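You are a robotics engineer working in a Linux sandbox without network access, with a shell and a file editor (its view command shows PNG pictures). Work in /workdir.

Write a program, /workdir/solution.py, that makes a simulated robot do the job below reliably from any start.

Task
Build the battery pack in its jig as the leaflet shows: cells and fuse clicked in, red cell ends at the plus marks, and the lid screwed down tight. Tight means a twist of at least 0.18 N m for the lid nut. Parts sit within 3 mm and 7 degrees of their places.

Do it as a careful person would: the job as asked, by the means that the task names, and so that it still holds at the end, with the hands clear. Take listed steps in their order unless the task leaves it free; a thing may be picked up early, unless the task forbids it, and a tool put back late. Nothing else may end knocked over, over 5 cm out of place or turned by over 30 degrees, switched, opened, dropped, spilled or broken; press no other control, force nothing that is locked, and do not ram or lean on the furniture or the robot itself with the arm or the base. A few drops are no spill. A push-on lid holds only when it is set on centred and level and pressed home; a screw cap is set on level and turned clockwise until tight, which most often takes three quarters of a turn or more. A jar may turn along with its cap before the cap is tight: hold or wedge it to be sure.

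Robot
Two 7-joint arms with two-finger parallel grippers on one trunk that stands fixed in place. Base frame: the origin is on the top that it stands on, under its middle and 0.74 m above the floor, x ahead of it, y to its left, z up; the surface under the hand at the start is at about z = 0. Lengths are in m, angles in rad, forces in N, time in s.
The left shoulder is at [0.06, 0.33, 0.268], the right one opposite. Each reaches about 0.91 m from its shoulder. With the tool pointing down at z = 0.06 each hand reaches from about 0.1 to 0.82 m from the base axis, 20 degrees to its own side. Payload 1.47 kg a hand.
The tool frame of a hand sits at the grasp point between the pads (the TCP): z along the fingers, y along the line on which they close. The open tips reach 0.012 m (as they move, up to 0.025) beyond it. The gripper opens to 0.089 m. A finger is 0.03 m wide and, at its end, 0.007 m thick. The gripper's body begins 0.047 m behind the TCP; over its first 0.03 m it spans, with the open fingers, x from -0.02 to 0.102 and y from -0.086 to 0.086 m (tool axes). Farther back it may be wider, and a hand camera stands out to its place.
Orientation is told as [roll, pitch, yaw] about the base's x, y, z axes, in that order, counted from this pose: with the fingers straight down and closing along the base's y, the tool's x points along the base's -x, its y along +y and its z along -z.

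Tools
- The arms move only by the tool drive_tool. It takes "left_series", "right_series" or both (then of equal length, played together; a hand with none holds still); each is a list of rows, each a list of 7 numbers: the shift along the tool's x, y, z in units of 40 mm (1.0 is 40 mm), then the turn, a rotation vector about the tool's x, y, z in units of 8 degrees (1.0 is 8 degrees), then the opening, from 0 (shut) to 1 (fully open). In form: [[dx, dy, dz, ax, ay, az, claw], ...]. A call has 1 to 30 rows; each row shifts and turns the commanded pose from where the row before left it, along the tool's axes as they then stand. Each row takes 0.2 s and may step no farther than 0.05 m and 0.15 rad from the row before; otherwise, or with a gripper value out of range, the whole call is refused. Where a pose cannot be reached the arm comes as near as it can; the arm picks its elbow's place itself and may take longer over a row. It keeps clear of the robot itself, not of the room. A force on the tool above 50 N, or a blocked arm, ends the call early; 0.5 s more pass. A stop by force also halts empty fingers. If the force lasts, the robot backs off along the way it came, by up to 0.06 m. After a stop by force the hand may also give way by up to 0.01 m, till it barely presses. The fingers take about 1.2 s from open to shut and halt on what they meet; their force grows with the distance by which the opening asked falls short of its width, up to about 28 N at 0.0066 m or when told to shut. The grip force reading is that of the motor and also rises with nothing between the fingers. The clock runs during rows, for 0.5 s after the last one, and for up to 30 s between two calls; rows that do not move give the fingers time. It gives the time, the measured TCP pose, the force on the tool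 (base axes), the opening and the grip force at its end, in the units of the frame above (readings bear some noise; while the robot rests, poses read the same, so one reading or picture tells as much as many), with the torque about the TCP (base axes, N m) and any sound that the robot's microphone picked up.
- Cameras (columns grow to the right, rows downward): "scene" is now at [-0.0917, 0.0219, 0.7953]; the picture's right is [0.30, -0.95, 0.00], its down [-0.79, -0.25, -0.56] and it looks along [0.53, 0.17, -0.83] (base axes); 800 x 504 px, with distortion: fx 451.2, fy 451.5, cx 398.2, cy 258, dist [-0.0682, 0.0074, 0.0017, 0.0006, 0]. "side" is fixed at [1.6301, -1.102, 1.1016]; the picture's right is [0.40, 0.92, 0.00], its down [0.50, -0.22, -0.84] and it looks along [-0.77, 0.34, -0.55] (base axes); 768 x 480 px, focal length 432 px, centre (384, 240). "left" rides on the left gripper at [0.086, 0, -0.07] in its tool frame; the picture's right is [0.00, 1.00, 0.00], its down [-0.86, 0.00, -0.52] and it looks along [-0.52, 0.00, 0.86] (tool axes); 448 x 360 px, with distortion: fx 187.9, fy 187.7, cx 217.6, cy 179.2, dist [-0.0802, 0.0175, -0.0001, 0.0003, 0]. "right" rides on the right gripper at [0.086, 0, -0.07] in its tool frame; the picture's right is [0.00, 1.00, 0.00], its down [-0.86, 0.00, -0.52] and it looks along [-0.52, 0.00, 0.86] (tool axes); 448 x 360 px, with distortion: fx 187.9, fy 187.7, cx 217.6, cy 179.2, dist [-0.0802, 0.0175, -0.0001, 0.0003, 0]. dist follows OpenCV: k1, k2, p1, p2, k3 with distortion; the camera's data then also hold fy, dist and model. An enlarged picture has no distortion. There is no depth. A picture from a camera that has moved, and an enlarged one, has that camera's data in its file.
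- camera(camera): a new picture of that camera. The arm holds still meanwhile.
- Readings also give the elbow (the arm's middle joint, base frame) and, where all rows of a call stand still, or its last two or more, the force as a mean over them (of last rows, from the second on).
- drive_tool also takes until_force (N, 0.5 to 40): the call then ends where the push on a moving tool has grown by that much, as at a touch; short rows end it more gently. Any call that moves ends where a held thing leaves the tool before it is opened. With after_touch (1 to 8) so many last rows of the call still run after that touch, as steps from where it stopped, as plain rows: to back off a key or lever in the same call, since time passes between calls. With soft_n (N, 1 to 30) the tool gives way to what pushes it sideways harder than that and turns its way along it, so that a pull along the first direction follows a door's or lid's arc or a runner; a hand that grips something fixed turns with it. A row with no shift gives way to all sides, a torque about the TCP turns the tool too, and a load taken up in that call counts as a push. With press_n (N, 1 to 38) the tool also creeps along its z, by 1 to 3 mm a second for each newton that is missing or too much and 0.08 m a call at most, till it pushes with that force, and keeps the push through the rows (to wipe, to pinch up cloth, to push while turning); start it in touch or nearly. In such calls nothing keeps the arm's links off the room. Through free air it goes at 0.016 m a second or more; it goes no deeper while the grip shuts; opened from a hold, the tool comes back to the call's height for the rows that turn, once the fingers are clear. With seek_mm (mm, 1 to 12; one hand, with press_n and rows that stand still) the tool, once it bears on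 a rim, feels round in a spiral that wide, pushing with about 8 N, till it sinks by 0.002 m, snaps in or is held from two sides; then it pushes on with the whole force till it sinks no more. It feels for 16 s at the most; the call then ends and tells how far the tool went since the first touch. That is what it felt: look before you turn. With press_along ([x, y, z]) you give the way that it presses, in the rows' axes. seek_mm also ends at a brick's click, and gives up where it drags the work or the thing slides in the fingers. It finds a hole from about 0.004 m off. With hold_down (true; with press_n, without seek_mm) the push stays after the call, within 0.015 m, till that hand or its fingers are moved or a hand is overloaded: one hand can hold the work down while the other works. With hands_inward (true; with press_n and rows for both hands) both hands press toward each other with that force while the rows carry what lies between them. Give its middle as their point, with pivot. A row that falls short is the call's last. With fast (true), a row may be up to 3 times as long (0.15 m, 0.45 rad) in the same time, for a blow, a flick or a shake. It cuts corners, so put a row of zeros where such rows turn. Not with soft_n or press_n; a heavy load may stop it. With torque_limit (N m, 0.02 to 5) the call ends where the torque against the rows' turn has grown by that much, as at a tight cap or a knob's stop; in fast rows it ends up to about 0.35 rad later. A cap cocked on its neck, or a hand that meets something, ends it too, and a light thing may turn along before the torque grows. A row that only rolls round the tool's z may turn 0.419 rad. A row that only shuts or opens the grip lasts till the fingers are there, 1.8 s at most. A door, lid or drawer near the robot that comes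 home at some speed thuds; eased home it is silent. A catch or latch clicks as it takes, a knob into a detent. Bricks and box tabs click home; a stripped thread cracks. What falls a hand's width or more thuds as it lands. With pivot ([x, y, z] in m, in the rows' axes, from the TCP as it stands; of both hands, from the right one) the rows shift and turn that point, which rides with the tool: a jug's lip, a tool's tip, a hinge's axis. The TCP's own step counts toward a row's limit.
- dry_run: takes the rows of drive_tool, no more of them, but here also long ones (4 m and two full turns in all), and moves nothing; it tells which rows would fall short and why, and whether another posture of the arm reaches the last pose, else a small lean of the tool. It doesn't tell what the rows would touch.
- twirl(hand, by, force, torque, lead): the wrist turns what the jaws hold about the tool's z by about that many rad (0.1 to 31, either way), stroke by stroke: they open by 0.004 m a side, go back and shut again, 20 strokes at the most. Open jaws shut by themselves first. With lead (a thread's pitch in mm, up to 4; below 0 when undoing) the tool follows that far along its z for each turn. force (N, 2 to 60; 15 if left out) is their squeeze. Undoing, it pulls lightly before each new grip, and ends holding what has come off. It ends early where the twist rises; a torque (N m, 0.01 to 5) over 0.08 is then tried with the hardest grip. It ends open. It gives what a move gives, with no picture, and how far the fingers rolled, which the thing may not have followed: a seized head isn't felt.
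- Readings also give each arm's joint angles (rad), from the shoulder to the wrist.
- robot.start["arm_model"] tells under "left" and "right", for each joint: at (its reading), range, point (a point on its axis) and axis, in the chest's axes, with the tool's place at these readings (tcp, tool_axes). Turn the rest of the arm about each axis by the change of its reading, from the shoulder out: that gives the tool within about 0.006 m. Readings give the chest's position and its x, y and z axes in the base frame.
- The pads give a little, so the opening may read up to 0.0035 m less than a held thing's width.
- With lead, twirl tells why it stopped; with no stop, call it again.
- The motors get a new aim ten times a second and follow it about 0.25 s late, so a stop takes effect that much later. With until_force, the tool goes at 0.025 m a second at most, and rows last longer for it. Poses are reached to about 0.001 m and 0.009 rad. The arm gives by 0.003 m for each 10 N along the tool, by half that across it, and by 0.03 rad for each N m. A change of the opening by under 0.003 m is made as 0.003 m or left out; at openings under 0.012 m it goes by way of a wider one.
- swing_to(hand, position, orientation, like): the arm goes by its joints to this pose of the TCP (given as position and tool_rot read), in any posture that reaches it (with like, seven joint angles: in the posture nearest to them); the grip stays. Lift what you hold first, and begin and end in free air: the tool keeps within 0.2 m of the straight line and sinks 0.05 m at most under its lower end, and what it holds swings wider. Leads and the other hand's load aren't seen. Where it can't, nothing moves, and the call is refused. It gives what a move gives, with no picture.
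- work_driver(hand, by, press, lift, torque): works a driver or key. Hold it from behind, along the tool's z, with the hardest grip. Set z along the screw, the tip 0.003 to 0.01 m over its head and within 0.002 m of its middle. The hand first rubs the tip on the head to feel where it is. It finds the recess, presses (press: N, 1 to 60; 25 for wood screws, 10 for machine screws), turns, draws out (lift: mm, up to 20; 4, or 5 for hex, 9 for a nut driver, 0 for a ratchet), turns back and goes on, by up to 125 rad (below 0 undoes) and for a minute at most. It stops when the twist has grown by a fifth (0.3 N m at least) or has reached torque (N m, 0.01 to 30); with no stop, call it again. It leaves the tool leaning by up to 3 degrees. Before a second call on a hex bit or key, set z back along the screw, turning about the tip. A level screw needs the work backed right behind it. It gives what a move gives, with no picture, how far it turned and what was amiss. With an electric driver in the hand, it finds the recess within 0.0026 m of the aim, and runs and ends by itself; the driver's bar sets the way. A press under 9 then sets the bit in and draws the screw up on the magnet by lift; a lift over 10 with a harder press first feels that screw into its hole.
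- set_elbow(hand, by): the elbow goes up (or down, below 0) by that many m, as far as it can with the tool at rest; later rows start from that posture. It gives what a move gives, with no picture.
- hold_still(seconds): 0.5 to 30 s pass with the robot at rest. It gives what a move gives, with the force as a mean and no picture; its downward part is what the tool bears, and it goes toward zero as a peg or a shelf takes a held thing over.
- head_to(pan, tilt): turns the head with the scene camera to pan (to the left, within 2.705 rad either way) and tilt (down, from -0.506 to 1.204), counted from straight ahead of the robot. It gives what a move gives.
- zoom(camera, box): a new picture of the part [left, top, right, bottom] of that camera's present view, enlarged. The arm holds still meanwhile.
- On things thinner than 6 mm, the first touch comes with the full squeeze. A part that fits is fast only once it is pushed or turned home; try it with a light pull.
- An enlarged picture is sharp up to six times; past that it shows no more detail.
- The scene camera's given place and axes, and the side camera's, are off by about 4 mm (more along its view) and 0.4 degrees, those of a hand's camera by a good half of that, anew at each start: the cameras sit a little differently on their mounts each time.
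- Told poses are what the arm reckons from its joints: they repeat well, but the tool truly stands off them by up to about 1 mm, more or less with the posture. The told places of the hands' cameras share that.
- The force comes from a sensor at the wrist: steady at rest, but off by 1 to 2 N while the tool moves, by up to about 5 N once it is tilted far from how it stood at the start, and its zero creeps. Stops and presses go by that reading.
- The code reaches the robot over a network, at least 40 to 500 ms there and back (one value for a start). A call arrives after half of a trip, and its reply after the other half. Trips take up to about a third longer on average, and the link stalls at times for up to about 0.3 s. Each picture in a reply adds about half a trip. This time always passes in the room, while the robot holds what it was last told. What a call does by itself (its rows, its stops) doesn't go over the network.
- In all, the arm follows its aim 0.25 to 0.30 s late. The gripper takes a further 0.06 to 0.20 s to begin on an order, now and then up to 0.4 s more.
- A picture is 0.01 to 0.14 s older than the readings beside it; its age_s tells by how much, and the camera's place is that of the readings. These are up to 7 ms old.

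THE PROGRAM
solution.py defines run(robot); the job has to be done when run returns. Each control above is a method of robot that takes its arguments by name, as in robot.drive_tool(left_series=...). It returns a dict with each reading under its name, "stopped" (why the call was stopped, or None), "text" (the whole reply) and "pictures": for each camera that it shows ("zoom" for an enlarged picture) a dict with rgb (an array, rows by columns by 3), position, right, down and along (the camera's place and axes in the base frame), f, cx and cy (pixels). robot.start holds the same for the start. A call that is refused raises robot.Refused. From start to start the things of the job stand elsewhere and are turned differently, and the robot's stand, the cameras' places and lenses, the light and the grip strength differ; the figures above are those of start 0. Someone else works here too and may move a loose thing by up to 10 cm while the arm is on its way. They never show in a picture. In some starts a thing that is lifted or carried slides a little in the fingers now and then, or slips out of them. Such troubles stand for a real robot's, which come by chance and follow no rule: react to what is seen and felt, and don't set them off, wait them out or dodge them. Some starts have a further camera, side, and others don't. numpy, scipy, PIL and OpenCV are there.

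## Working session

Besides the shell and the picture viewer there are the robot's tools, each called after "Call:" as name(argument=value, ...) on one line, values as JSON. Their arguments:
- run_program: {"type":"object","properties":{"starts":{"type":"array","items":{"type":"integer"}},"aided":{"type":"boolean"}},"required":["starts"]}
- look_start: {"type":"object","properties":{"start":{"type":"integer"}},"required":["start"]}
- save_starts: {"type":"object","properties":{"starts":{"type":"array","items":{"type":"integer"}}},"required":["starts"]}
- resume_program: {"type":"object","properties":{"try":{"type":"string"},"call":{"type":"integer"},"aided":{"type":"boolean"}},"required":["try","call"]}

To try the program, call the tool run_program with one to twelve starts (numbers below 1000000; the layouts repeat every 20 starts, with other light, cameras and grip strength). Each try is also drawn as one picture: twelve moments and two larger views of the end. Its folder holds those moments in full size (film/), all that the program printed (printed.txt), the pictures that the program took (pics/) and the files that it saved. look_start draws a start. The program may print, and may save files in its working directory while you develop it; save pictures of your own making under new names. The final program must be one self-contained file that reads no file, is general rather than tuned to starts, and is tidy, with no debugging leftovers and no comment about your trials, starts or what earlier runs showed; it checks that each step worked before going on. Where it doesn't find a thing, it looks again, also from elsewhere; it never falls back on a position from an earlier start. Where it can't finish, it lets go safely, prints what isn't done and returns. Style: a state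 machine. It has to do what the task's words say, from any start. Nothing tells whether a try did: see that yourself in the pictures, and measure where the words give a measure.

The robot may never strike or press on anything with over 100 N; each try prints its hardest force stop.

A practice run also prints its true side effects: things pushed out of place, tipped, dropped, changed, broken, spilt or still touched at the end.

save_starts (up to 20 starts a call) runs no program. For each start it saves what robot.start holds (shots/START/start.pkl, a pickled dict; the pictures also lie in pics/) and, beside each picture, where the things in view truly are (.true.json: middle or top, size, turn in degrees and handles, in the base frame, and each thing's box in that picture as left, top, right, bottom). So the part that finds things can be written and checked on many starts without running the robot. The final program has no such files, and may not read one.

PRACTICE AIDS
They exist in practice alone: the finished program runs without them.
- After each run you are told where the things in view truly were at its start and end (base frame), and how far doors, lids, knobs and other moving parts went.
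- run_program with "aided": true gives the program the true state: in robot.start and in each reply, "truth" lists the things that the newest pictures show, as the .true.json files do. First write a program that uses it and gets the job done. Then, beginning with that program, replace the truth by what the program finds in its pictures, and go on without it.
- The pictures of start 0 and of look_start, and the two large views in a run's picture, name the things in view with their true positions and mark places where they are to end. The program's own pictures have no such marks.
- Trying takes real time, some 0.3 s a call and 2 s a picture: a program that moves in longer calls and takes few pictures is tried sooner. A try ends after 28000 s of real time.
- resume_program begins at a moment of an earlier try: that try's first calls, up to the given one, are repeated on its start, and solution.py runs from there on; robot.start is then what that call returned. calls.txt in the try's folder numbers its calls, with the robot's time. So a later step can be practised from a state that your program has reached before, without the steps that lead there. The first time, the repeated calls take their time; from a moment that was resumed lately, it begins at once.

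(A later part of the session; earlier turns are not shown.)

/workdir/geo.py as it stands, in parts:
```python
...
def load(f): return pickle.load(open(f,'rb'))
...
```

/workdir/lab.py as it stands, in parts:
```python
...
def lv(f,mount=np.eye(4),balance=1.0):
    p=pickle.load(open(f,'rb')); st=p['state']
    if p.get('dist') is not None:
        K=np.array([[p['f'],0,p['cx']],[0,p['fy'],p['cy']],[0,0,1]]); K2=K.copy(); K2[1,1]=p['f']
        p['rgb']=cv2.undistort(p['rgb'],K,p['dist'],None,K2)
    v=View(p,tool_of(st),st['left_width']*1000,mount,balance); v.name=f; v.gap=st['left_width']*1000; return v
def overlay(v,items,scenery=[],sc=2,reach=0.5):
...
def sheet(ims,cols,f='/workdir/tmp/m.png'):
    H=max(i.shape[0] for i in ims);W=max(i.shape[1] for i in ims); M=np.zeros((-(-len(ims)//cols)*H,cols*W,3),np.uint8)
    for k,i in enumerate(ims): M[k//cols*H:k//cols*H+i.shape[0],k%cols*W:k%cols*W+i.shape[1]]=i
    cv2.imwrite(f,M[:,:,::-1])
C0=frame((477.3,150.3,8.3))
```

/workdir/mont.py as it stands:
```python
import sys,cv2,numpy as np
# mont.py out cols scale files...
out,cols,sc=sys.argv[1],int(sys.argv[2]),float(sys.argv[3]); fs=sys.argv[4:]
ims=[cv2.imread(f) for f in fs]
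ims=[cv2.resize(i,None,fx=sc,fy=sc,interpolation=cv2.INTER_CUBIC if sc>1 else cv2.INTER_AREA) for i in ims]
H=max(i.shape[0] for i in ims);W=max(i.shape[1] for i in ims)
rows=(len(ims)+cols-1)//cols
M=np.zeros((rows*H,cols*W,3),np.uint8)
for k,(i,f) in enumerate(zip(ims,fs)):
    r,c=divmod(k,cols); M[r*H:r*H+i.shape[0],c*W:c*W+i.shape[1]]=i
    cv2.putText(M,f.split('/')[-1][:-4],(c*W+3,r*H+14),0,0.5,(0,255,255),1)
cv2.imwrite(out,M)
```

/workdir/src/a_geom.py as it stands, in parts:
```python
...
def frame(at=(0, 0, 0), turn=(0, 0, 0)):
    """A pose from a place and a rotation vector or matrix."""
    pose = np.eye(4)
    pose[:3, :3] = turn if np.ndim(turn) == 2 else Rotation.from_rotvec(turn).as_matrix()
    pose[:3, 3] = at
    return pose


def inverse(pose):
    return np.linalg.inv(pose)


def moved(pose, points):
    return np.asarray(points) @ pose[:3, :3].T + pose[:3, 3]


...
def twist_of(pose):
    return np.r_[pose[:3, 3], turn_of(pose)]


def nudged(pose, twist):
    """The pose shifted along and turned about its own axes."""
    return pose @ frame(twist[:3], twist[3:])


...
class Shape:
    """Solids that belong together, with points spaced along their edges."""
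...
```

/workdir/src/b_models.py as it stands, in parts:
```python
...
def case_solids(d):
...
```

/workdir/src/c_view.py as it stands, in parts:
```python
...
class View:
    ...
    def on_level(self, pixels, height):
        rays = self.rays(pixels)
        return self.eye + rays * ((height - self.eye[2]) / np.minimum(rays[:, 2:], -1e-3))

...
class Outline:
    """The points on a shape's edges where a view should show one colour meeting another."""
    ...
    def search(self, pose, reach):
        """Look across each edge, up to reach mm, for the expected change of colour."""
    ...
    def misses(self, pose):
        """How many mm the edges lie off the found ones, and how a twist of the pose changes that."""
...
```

View /workdir/tmp/m.png

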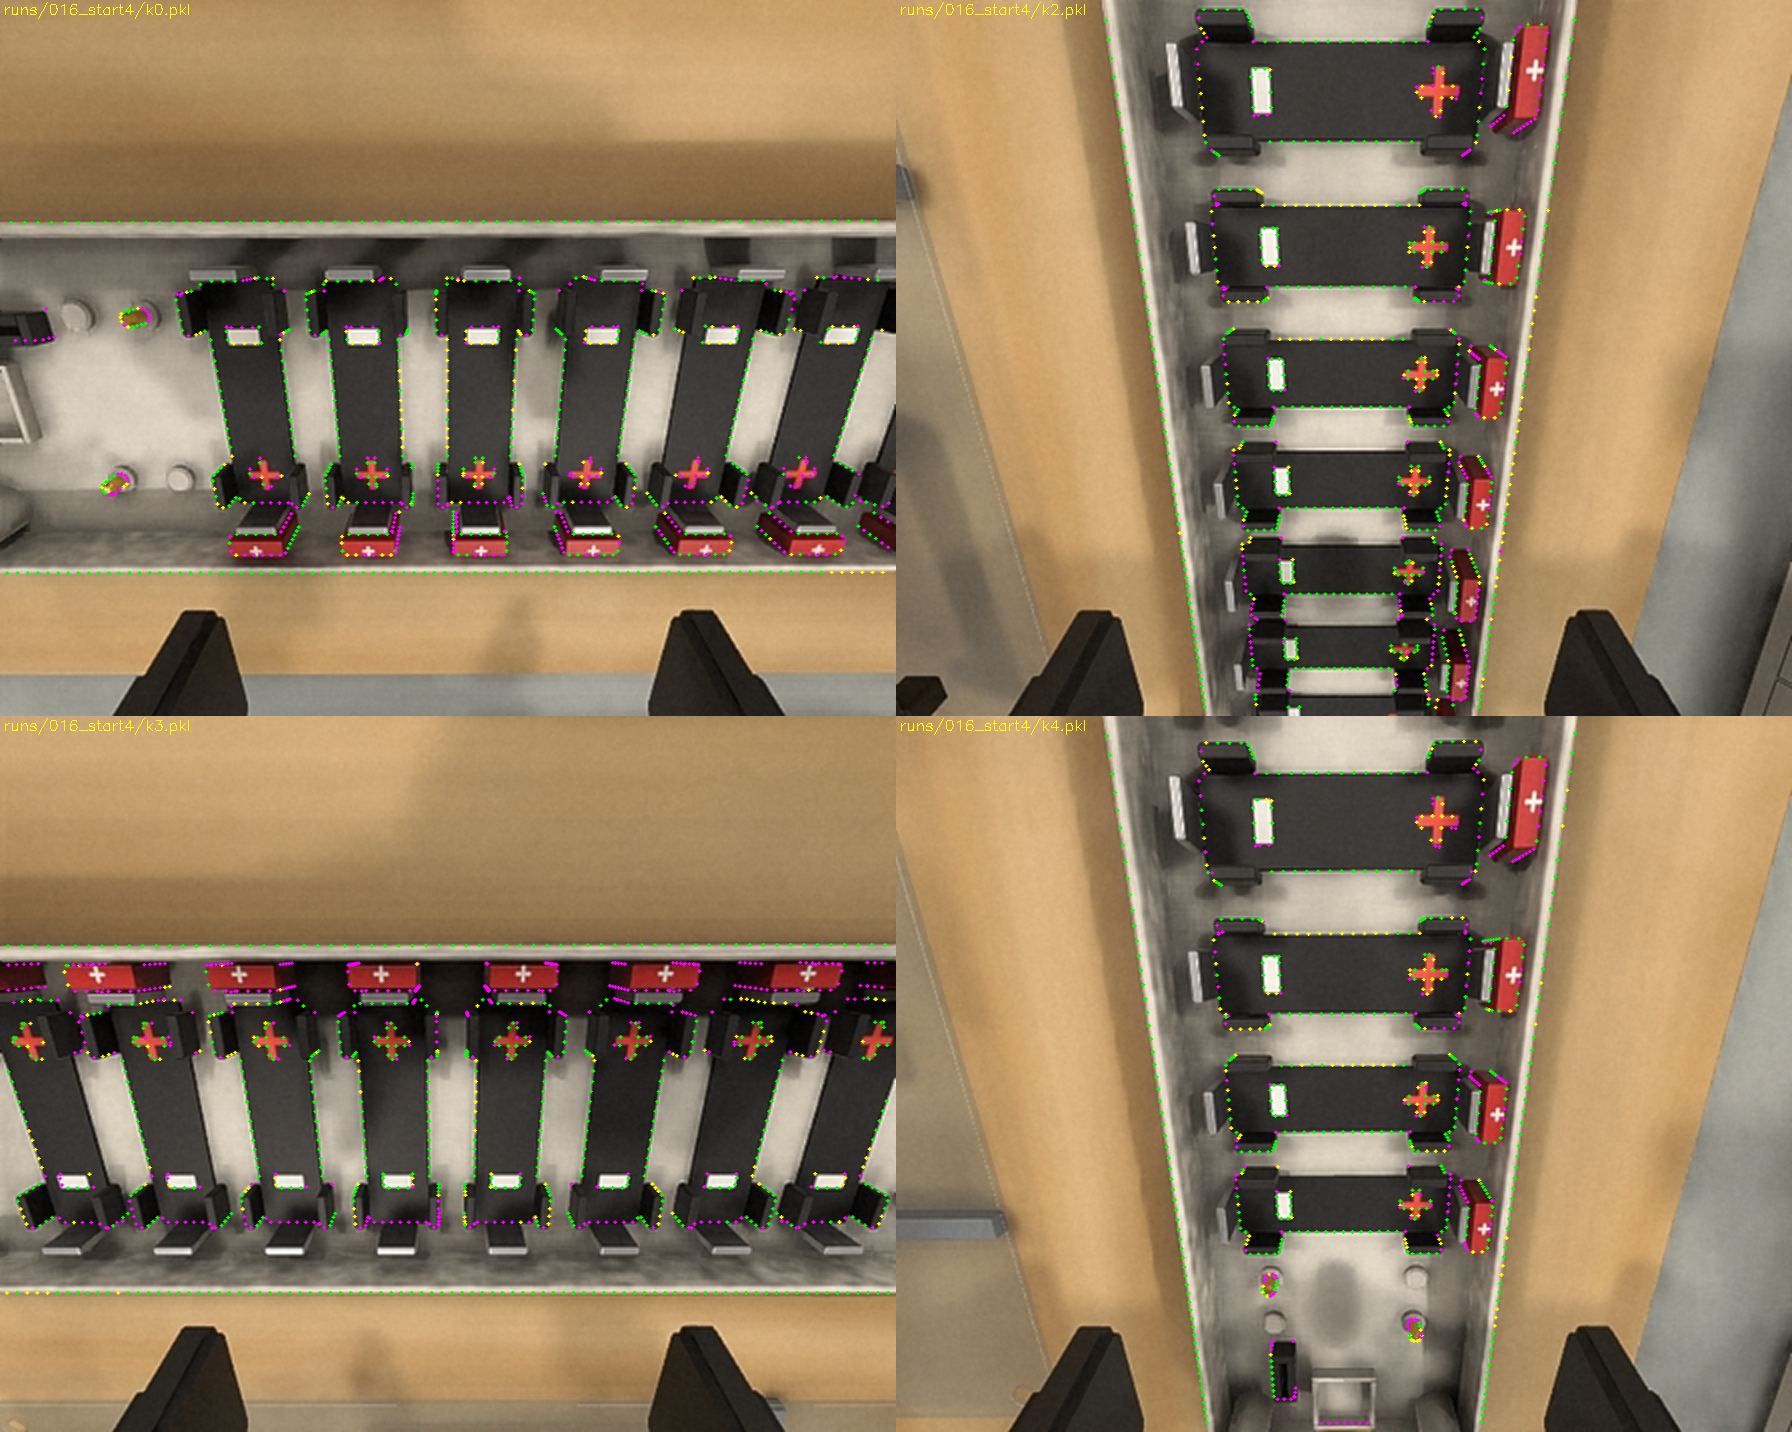

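```bash
cd /workdir && cat >> lab.py <<'EOF'
from scipy.spatial import cKDTree
def handeye(views,poses,case):
    probes=[]
    for v,p in zip(views,poses):
        mid=moved(inverse(p),v.on_level(v.size[None]/2,case[2,3]+15))[0]
        pts=np.array([mid[0],0,15])+np.array([(x,y,0) for x in(-25,25) for y in(-25,25)])
        probes.append((v.told,pts,moved(inverse(v.pose)@p,pts)))
    def res(x):
        m=frame(x[:3],x[3:6]); c=nudged(case,x[6:])
        return np.r_[np.concatenate([(moved(t@m,s)-moved(c,p)).ravel() for t,p,s in probes])/0.6,x[:6]/([2.5]*3+[0.004]*3),x[9:11]/0.001]
    r=least_squares(res,np.zeros(12),x_scale=([1]*3+[.01]*3)*2)
    return frame(r.x[:3],r.x[3:6]),nudged(case,r.x[6:]),np.sqrt(np.mean(r.fun[:-8]**2))*0.6
def points_for(solids,base_solids,spacing):
    rows=[]
    for s,b in zip(solids,base_solids):
        for e,eb in zip(s.edges,b.edges):
            n=int(np.ceil(np.linalg.norm(eb[1]-eb[0])/spacing))
            rows.append(e[0]+(e[1]-e[0])*((np.arange(n)+.5)/n)[:,None])
    return np.concatenate(rows)
def tune(make,d,free,items,spacing,reaches=(1,0.7,0.5,0.4),prior=1.0):
    """items: list of [views,pose,scenery,doubt]; returns dims"""
    d=dict(d); d0=np.array([d[k] for k in free]); starts=[it[1] for it in items]
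    for reach in reaches:
        base=make(d); shape=Shape(base,spacing); tree=cKDTree(shape.points)
        D=np.stack([(points_for(make({**d,k:d[k]+0.01}),base,spacing)-shape.points)/0.01 for k in free],-1)
        blocks=[]
        for it in items:
            os_=[o for o in (Outline(shape,it[1],v,it[2]) for v in it[0]) if len(o.points)>5]
            for o in os_: o.search(it[1],reach)
            m,J=map(np.concatenate,zip(*(o.misses(it[1]) for o in os_))); idx=tree.query(np.concatenate([o.points for o in os_]))[1]
            blocks.append((m,J,np.einsum('ni,nik->nk',J[:,:3],D[idx]),np.concatenate([o.trust for o in os_])))
        dx=np.zeros(len(free)); dp=[np.zeros(6) for _ in items]
        for width in reach*np.array([.8,.5,.35,.3,.3]):
            H=np.eye(len(free))/prior**2; g=H@(np.array([d[k] for k in free])-d0); keep=[]
            for (m,J,K,t),it,s0,q in zip(blocks,items,starts,dp):
                w=t/(1+((m+J@q+K@dx)/width)**2)**2*min(1,200/len(m))/0.1**2; hold=np.diag(1/np.square(it[3]))
                A=np.linalg.inv(J.T@(w[:,None]*J)+hold); B=J.T@(w[:,None]*K); b=J.T@(w*m)+hold@twist_of(inverse(s0)@it[1])
                H+=K.T@(w[:,None]*K)-B.T@A@B; g+=K.T@(w*m)-B.T@A@b; keep.append((A,B,b))
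            dx=-np.linalg.solve(H,g); dp=[-A@(b+B@dx) for A,B,b in keep]
        for k,x in zip(free,dx): d[k]+=x
        for it,q in zip(items,dp): it[1]=nudged(it[1],q)
    sd=np.sqrt(np.diag(np.linalg.inv(H)))
    print(' '.join(f'{k}={d[k]:.2f}'+('?' if s>0.15 else '') for k,s in zip(free,sd)),'| med',np.median(np.concatenate([abs(b[0]) for b in blocks])).round(3))
    return d
def calib(run,shape=None):
    shape=shape or CASE
    vs=[lv(f) for f in sorted(glob.glob(run+'/out/k?.pkl'))]
    ps=[fit(shape,C0,[v],[],(5,5,5,.02,.02,.02),(4,3,1.5,.7,.4)) for v in vs]
    m,c,e=handeye(vs,[p for p,s in ps],C0)
    return m,c,e,[round(float(s),2) for p,s in ps]
K3=np.array([1,1,1,1e3,1e3,1e3])
EOF
cat > t1.py <<'EOF'
from lab import *
d=CD
for it in range(2):
    shape=Shape(case_solids(d),3); items=[]
    for s in range(1,7):
        run=f'runs/016_start{s}'; m,c,e,sc=calib(run,shape); print(s,twist_of(m)*K3,twist_of(inverse(C0)@c)*K3,round(e,2),sc)
        for f in sorted(glob.glob(run+'/out/k?.pkl')): items.append([[lv(f,m)],c,[],(.5,.5,.5,.003,.003,.003)])
    c0=np.load('tmp/c0.npy'); m=frame(c0[:3]*1000,c0[3:6])
    for f in sorted(glob.glob('runs/006_start0/out/v0?_[0-9].pkl')): items.append([[lv(f,m)],C0,[],(.5,.5,.5,.003,.003,.003)])
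    d=tune(case_solids,d,[k for k in d if k not in('wtop','wx','wy')],items,3,(1.5,1,.7,.5,.4))
pickle.dump(d,open('tmp/cd.pkl','wb'))
shape=Shape(case_solids(d),3)
sheet([overlay(it[0][0],[(shape,it[1])]) for it in [items[k] for k in(30,35,49,53)]],2)
EOF
time python3 t1.py
```

```text
1 [-0.7   0.48  0.2  -1.98  0.36 -1.29] [ 0.65 -0.68  1.96 -0.03 -0.41 -0.91] 0.19 [0.71, 0.74, 0.76, 0.64, 0.77]
2 [ 3.81  1.14  0.47 -2.31  0.49 -2.07] [ 0.12 -0.95 -0.52 -0.01 -0.22 -0.98] 0.15 [0.67, 0.68, 0.66, 0.59, 0.68]
3 [-1.11  4.01  1.79 -1.76 -0.41  0.46] [-0.01  1.01  2.31 -0.01  0.5   4.79] 0.19 [0.68, 0.72, 0.7, 0.66, 0.7]
4 [-0.13 -2.78 -1.31 -0.87  0.98 -0.36] [-0.56  0.49 -2.18  0.02 -0.05  1.87] 0.14 [0.7, 0.72, 0.77, 0.63, 0.76]
5 [ 2.41  1.95  0.95 -1.03 -1.03  1.42] [-0.37 -0.71 -1.92 -0.1   0.07  2.32] 0.12 [0.71, 0.74, 0.72, 0.66, 0.73]
6 [-1.53 -1.07 -0.53  0.06  0.25 -1.55] [-0.62 -0.91  0.95  0.02 -0.38 -2.07] 0.19 [0.7, 0.72, 0.72, 0.65, 0.75]Traceback (most recent call last):
  File "/workdir/t1.py", line 10, in <module>
    d=tune(case_solids,d,[k for k in d if k not in('wtop','wx','wy')],items,3,(1.5,1,.7,.5,.4))
  File "/workdir/lab.py", line 56, in tune
    m,J=map(np.concatenate,zip(*(o.misses(it[1]) for o in os_))); idx=tree.query(np.concatenate([o.points for o in os_]))[1]
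    ^^^
ValueError: not enough values to unpack (expected 2, got 0)

real	0m6.094s
user	0m6.060s
sys	0m0.131s
```

View /workdir/tmp/m.png

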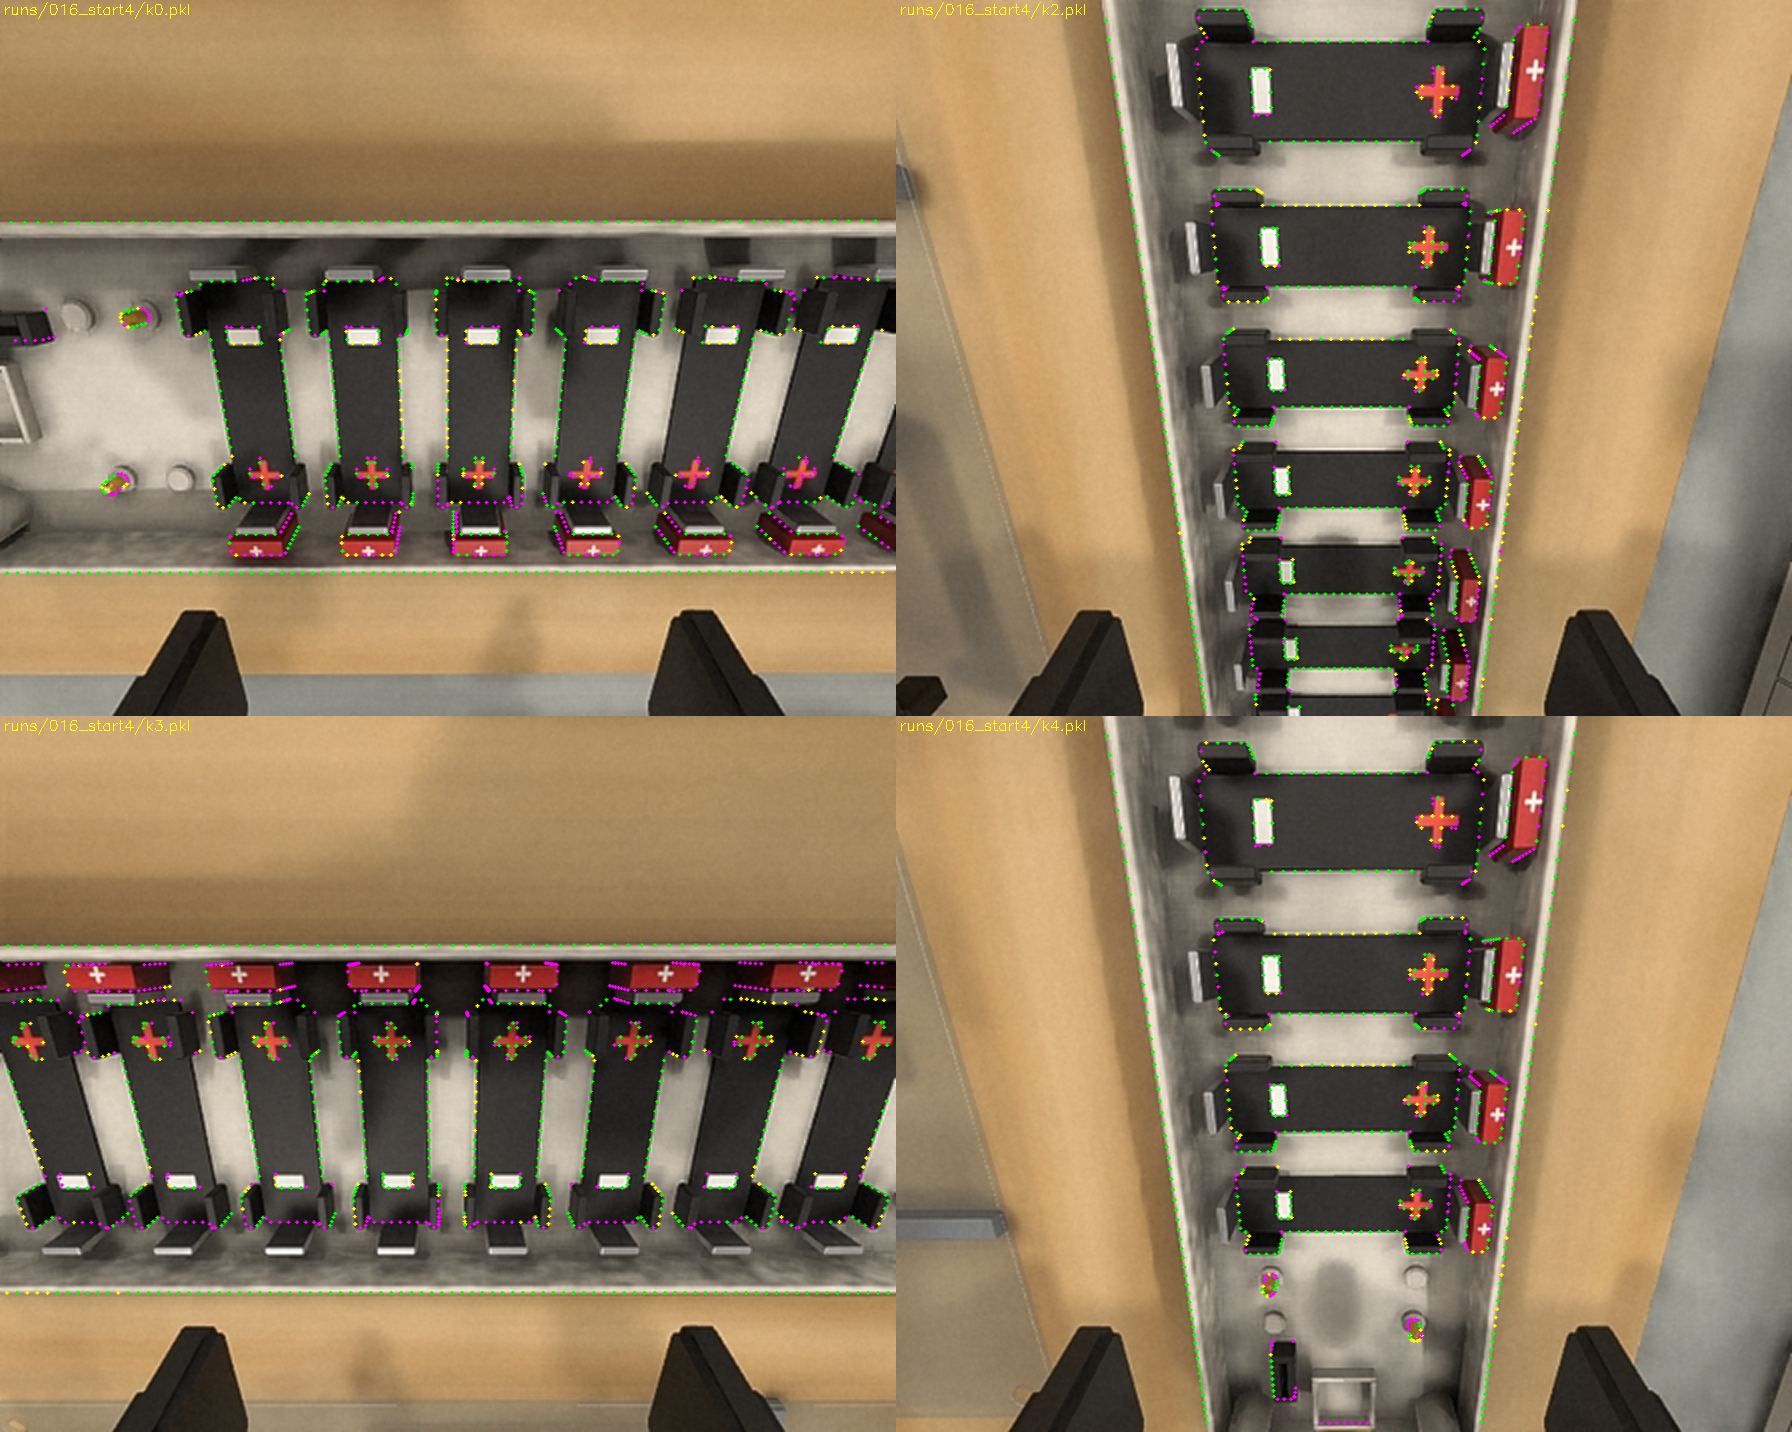

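```bash
cd /workdir && python3 - <<'EOF'
s=open('lab.py').read()
s=s.replace("""            for o in os_: o.search(it[1],reach)
""","""            if not os_: blocks.append((np.zeros(1),np.zeros((1,6)),np.zeros((1,len(free))),np.zeros(1))); continue
            for o in os_: o.search(it[1],reach)
""")
open('lab.py','w').write(s)
EOF
time python3 t1.py
```

```text
1 [-0.7   0.48  0.2  -1.98  0.36 -1.29] [ 0.65 -0.68  1.96 -0.03 -0.41 -0.91] 0.19 [0.71, 0.74, 0.76, 0.64, 0.77]
2 [ 3.81  1.14  0.47 -2.31  0.49 -2.07] [ 0.12 -0.95 -0.52 -0.01 -0.22 -0.98] 0.15 [0.67, 0.68, 0.66, 0.59, 0.68]
3 [-1.11  4.01  1.79 -1.76 -0.41  0.46] [-0.01  1.01  2.31 -0.01  0.5   4.79] 0.19 [0.68, 0.72, 0.7, 0.66, 0.7]
4 [-0.13 -2.78 -1.31 -0.87  0.98 -0.36] [-0.56  0.49 -2.18  0.02 -0.05  1.87] 0.14 [0.7, 0.72, 0.77, 0.63, 0.76]
5 [ 2.41  1.95  0.95 -1.03 -1.03  1.42] [-0.37 -0.71 -1.92 -0.1   0.07  2.32] 0.12 [0.71, 0.74, 0.72, 0.66, 0.73]
6 [-1.53 -1.07 -0.53  0.06  0.25 -1.55] [-0.62 -0.91  0.95  0.02 -0.38 -2.07] 0.19 [0.7, 0.72, 0.72, 0.65, 0.75]
floor=3.60 woy=45.67 sw=18.88 sl=66.03 stop=5.38 mw=8.51 my0=16.18 my1=20.42 mz=6.55 pl=9.45 pw=2.22 py=-22.94 bw=15.48 by0=-42.08 by1=-36.04 btop=22.65 cw=11.43 cy0=33.47 cy1=35.96 ctop=20.54 kx0=9.96 kx1=12.32 ky0=19.81 ky1=30.23 ktop=15.11 hx0=-166.97 hx1=-146.73 hy0=16.98 hy1=24.87 htop=12.86 | med 0.135
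1 [-0.76  0.72  0.29 -0.69  0.75 -0.96] [ 0.62 -0.59  2.6   0.02 -0.26 -0.9 ] 0.15 [0.77, 0.79, 0.76, 0.71, 0.76]
2 [ 3.62  1.35  0.62 -1.13  1.41 -1.77] [ 0.01 -0.88  0.09 -0.03 -0.03 -0.78] 0.13 [0.71, 0.73, 0.7, 0.63, 0.7]
3 [-1.16  4.2   1.84 -0.66 -0.33  0.65] [-0.09  1.13  3.03 -0.04  0.58  4.72] 0.18 [0.75, 0.74, 0.73, 0.72, 0.74]
4 [-0.18 -2.53 -1.19  0.51  1.31 -0.1 ] [-0.6   0.56 -1.55  0.07  0.05  1.66] 0.11 [0.77, 0.77, 0.77, 0.67, 0.76]
5 [ 2.23  2.13  1.03 -0.13 -0.19  1.73] [-0.47 -0.63 -1.24 -0.1   0.28  2.54] 0.12 [0.76, 0.77, 0.75, 0.72, 0.73]
6 [-1.66 -0.92 -0.46  0.92  0.8  -1.34] [-0.68 -0.79  1.68  0.04 -0.29 -2.15] 0.12 [0.77, 0.73, 0.76, 0.74, 0.76]
floor=3.55 woy=45.66 sw=18.89 sl=66.03 stop=5.34 mw=8.49 my0=16.18 my1=20.42 mz=6.52 pl=9.44 pw=2.21 py=-22.94 bw=15.49 by0=-42.08 by1=-36.05 btop=22.62 cw=11.42 cy0=33.46 cy1=35.96 ctop=20.50 kx0=9.96 kx1=12.32 ky0=19.81 ky1=30.22 ktop=15.08 hx0=-166.96 hx1=-146.73 hy0=16.98 hy1=24.87 htop=12.87 | med 0.136
real	0m28.959s
user	0m30.273s
sys	0m0.121s
```

View /workdir/tmp/m.png

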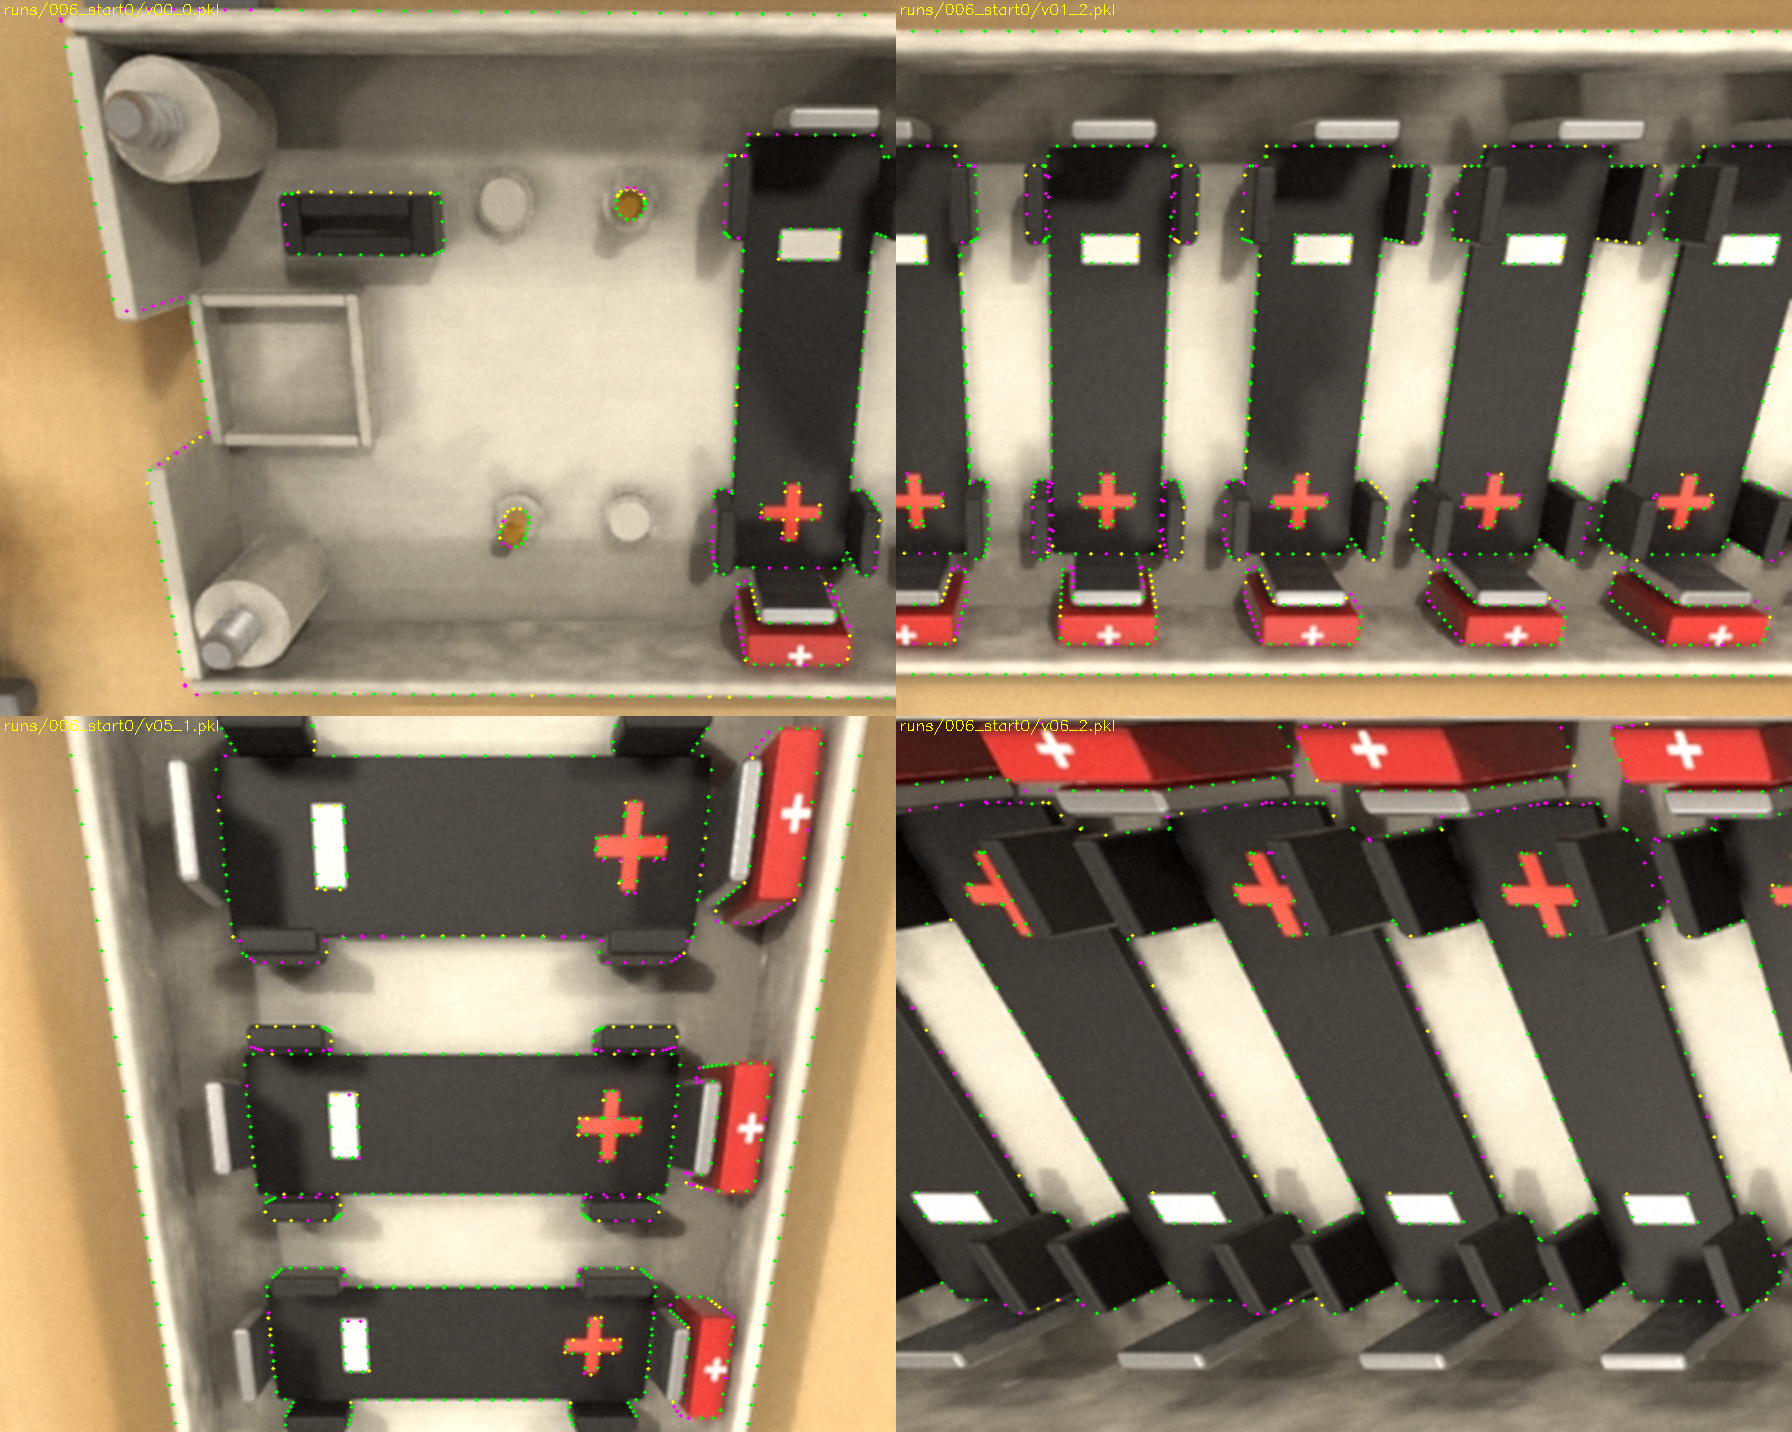

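```bash
cd /workdir && cat > t1.py <<'EOF'
from lab import *
d=pickle.load(open('tmp/cd.pkl','rb')); shape=Shape(case_solids(d),1)
c0=np.load('tmp/c0.npy'); m0=frame(c0[:3]*1000,c0[3:6])
m4,c4,_,_=calib('runs/016_start4',shape)
for f,m,c in [('runs/006_start0/out/v05_1.pkl',m0,C0),('runs/006_start0/out/v01_2.pkl',m0,C0),('runs/006_start0/out/v01_1.pkl',m0,C0)]+[(f'runs/016_start4/out/k{k}.pkl',m4,c4) for k in range(5)]:
    v=lv(f,m); p,s=fit(shape,c,[v],[],(1,1,1,.005,.005,.005))
    o=Outline(shape,p,v,[]); o.search(p,0.7); mm,J=o.misses(p)
    out=[]
    for x in BAYS:
        r=[]
        for sg in(-1,1):
            k=(abs(o.points[:,0]-x-sg*9.45)<0.1)&(abs(o.points[:,1])<15)&(abs(o.tangents[:,1])>0.9)
            r.append(-np.median(mm[k]/J[k,0]) if k.sum()>5 else np.nan)
        out.append('%5.2f/%5.2f'%tuple(r))
    print(f[-20:],round(v.focal),' '.join(out).replace('  nan','    .'))
EOF
time python3 t1.py
```

```text
start0/out/v05_1.pkl 464     ./    .     ./    .     ./    .     ./    .     ./    . -0.18/-0.02 -0.04/-0.00  0.02/ 0.04
start0/out/v01_2.pkl 479     ./    .  0.01/ 0.00 -0.01/-0.00 -0.09/-0.02 -0.07/-0.04     ./-0.05     ./    .     ./    .
start0/out/v01_1.pkl 488     ./    .     ./    .     ./    .     ./    . -0.01/    .  0.01/ 0.03 -0.01/-0.10 -0.02/-0.12
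16_start4/out/k0.pkl 276     ./    .  0.03/    .  0.02/ 0.00 -0.01/ 0.04 -0.19/ 0.06 -0.03/ 0.05 -0.05/ 0.05 -0.11/-0.04
16_start4/out/k1.pkl 276  0.04/ 0.19 -0.07/ 0.08 -0.04/ 0.01 -0.05/ 0.20 -0.05/-0.01 -0.03/-0.04     ./    .     ./    .
16_start4/out/k2.pkl 276 -0.21/ 0.03 -0.11/-0.01 -0.18/ 0.09 -0.04/ 0.02 -0.02/ 0.02  0.10/-0.12     ./ 0.19     ./    .
16_start4/out/k3.pkl 276  0.03/ 0.04 -0.04/ 0.03 -0.08/ 0.04 -0.15/ 0.04 -0.03/ 0.08 -0.01/-0.03 -0.01/-0.03 -0.02/-0.08
16_start4/out/k4.pkl 276     ./    .     ./    .     ./    .     ./    . -0.19/ 0.04 -0.13/-0.01 -0.01/ 0.03 -0.03/-0.07
real	0m5.274s
user	0m4.910s
sys	0m0.231s
```

```bash
cd /workdir && o=runs/016_start; python3 mont.py tmp/m.png 4 1 ${o}4/out/fing_{l,r}.png ${o}5/out/fing_{l,r}.png runs/007_start0/out/fz{0.0889,0.05,0.026,0.005}.png
```

```text
(no output)
```

View /workdir/tmp/m.png

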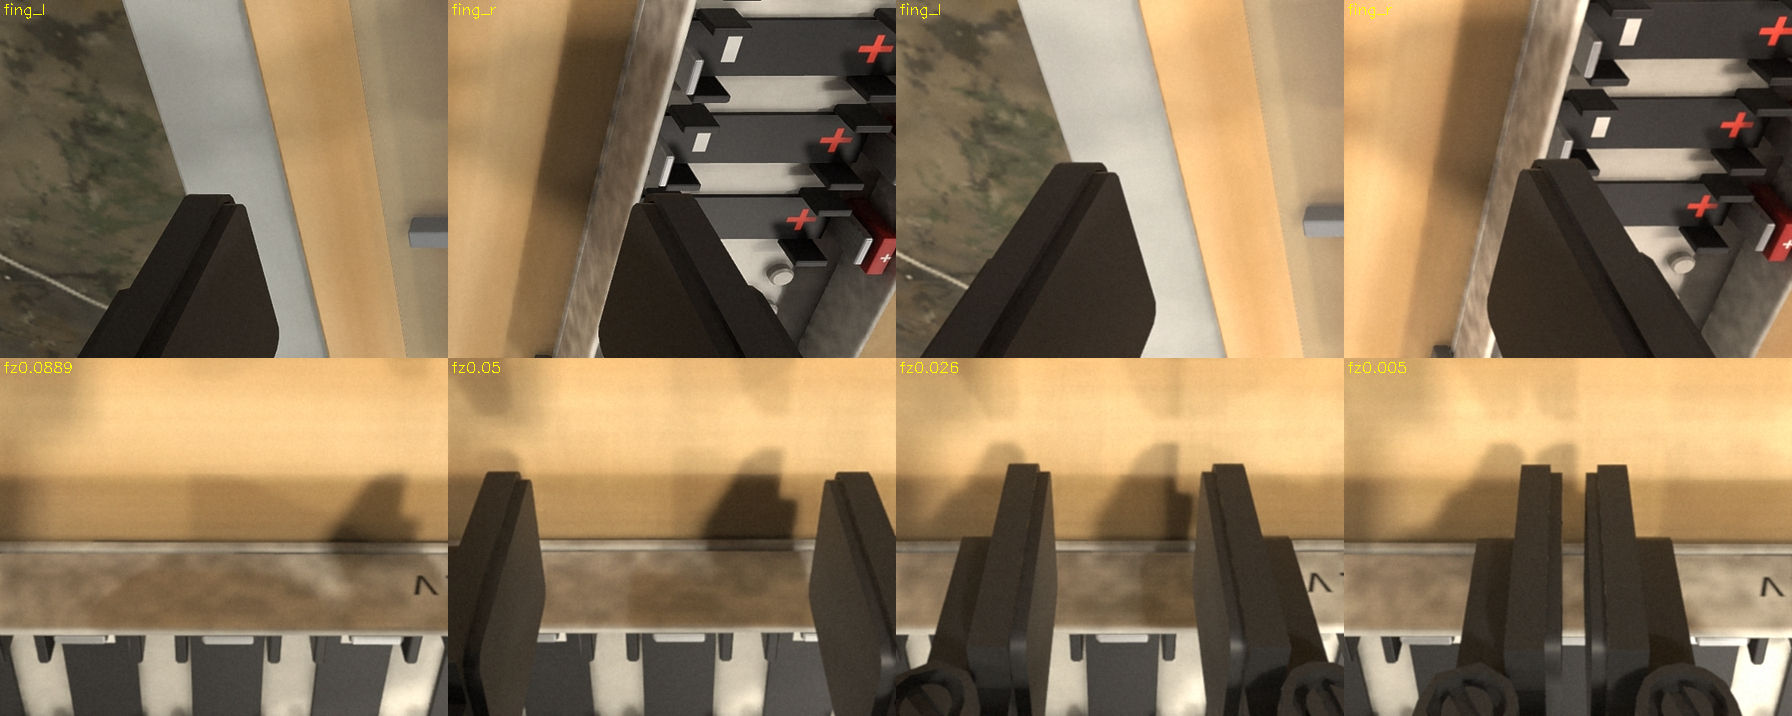

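```bash
cd /workdir && cat > t1.py <<'EOF'
from lab import *
d=pickle.load(open('tmp/cd.pkl','rb')); shape=Shape(case_solids(d),3)
def fingers(d):
    s=[]
    for k in(-1,1):
        s+=[box(BLACK,(d['px0'],d['px1']),(k*d['y0'],k*d['y1']),(-20,d['pz'])),box(BLACK,(d['qx0'],d['qx1']),(k*d['y1'],k*d['y2']),(-20,d['qz'])),
            box(BLACK,(-8,d['rx']),(k*d['y2'],k*d['y3']),(-20,d['rz']))]
    return s
fd=dict(px0=-15,px1=15,y0=44.45,y1=46.5,pz=11.5,qx0=-16,qx1=16,y2=51.5,qz=12.6,rx=8,y3=57.5,rz=5.6)
items=[];ms={}
for s in range(1,7):
    run=f'runs/016_start{s}'; m,c,e,sc=calib(run,shape)
    v=lv(run+'/out/k0.pkl'); dz=c[2,3]-8.3
    m=frame(-dz*v.told[2,:3])@m; ms[s]=m
    vs=[lv(run+f'/out/{n}.pkl',m) for n in('k0','k1','k2','k3','k4','fing_l')]
    for v in vs: v.pose=inverse(v.tool)@v.pose; v.hand=(Shape([box(HAND,1,1,(-99,-98))]),np.eye(4))
    items.append([vs,np.eye(4),[],(.5,.3,.5,1e-4,1e-4,1e-4)])
fd=tune(fingers,fd,[k for k in fd if k not in('y0','qx0')],items,1,(2,1.5,1,.7,.5,.4),prior=1.5)
F=Shape(fingers(fd),1)
for s,it in zip(ms,items):
    print(s,twist_of(ms[s])*K3,twist_of(it[1])[:3])
    for v in it[0][:5]:
        p,sc=fit(F,it[1],[v],[],(5,5,5,1e-4,1e-4,1e-4)); print('    ',twist_of(p)[:3],round(sc,2),end='')
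    print()
sheet([overlay(items[i][0][k],[(F,items[i][1])]) for i,k in((3,0),(3,5))],2)
EOF
time python3 t1.py
```

```text
px0=-13.81? px1=13.30? y1=45.45? pz=10.44? qx1=15.62? y2=51.60? qz=9.76? rx=7.55? y3=58.27? rz=7.31? | med 0.301
1 [-0.76 -0.41  2.67 -0.7   0.74 -0.98] [0.61 0.2  0.87]
     [-0.27  1.26 -0.22] 0.89     [-0.55  0.63 -0.03] 0.88     [0.7  0.25 1.06] 0.87     [ 0.09 -1.07  0.51] 0.89     [0.62 0.26 0.81] 0.87
2 [ 3.62  1.31  0.73 -1.09  1.41 -1.75] [-0.55 -0.15  0.75]
     [-0.49 -0.33  0.53] 0.87     [-0.69  0.14  0.03] 0.87     [-0.03  0.31  0.14] 0.9     [ 0.15 -0.51 -0.03] 0.92     [ 0.19  0.38 -0.09] 0.9
3 [-1.16  2.9   4.61 -0.62 -0.32  0.65] [ 0.82  0.13 -1.27]
     [ 0.58  0.45 -0.96] 1.0     [ 0.66  0.96 -2.01] 1.0     [ 1.02 -0.35 -1.09] 0.85     [-0.17 -0.79 -1.41] 0.86     [ 0.79  0.08 -1.23] 0.89
4 [-0.16 -1.86 -2.56  0.45  1.25 -0.03] [-0.44  0.01 -0.51]
     [ 0.21 -0.69  0.18] 0.89     [-0.21 -0.38 -0.26] 0.88     [-0.51 -0.09 -0.38] 0.83     [-0.7   0.33 -0.4 ] 0.84     [-0.45  0.1  -0.36] 0.89
5 [ 2.22  2.65 -0.07 -0.13 -0.17  1.74] [-0.14  0.48 -0.31]
     [-0.71 -1.15  0.32] 0.89     [-0.61  0.29 -0.05] 0.86     [0.14 0.95 0.02] 0.84     [0.73 0.31 0.02] 0.88     [ 0.04  0.52 -0.32] 0.9
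6 [-1.66 -1.64  1.08  0.95  0.78 -1.36] [-0.45  0.    0.23]
     [-0.4  -0.58  0.74] 0.88     [-0.65 -0.09  0.1 ] 0.88     [-0.31  0.48 -0.06] 0.88     [ 0.43 -0.    0.27] 0.87     [-0.01  0.38  0.5 ] 0.89
real	0m6.154s
user	0m6.017s
sys	0m0.120s
```

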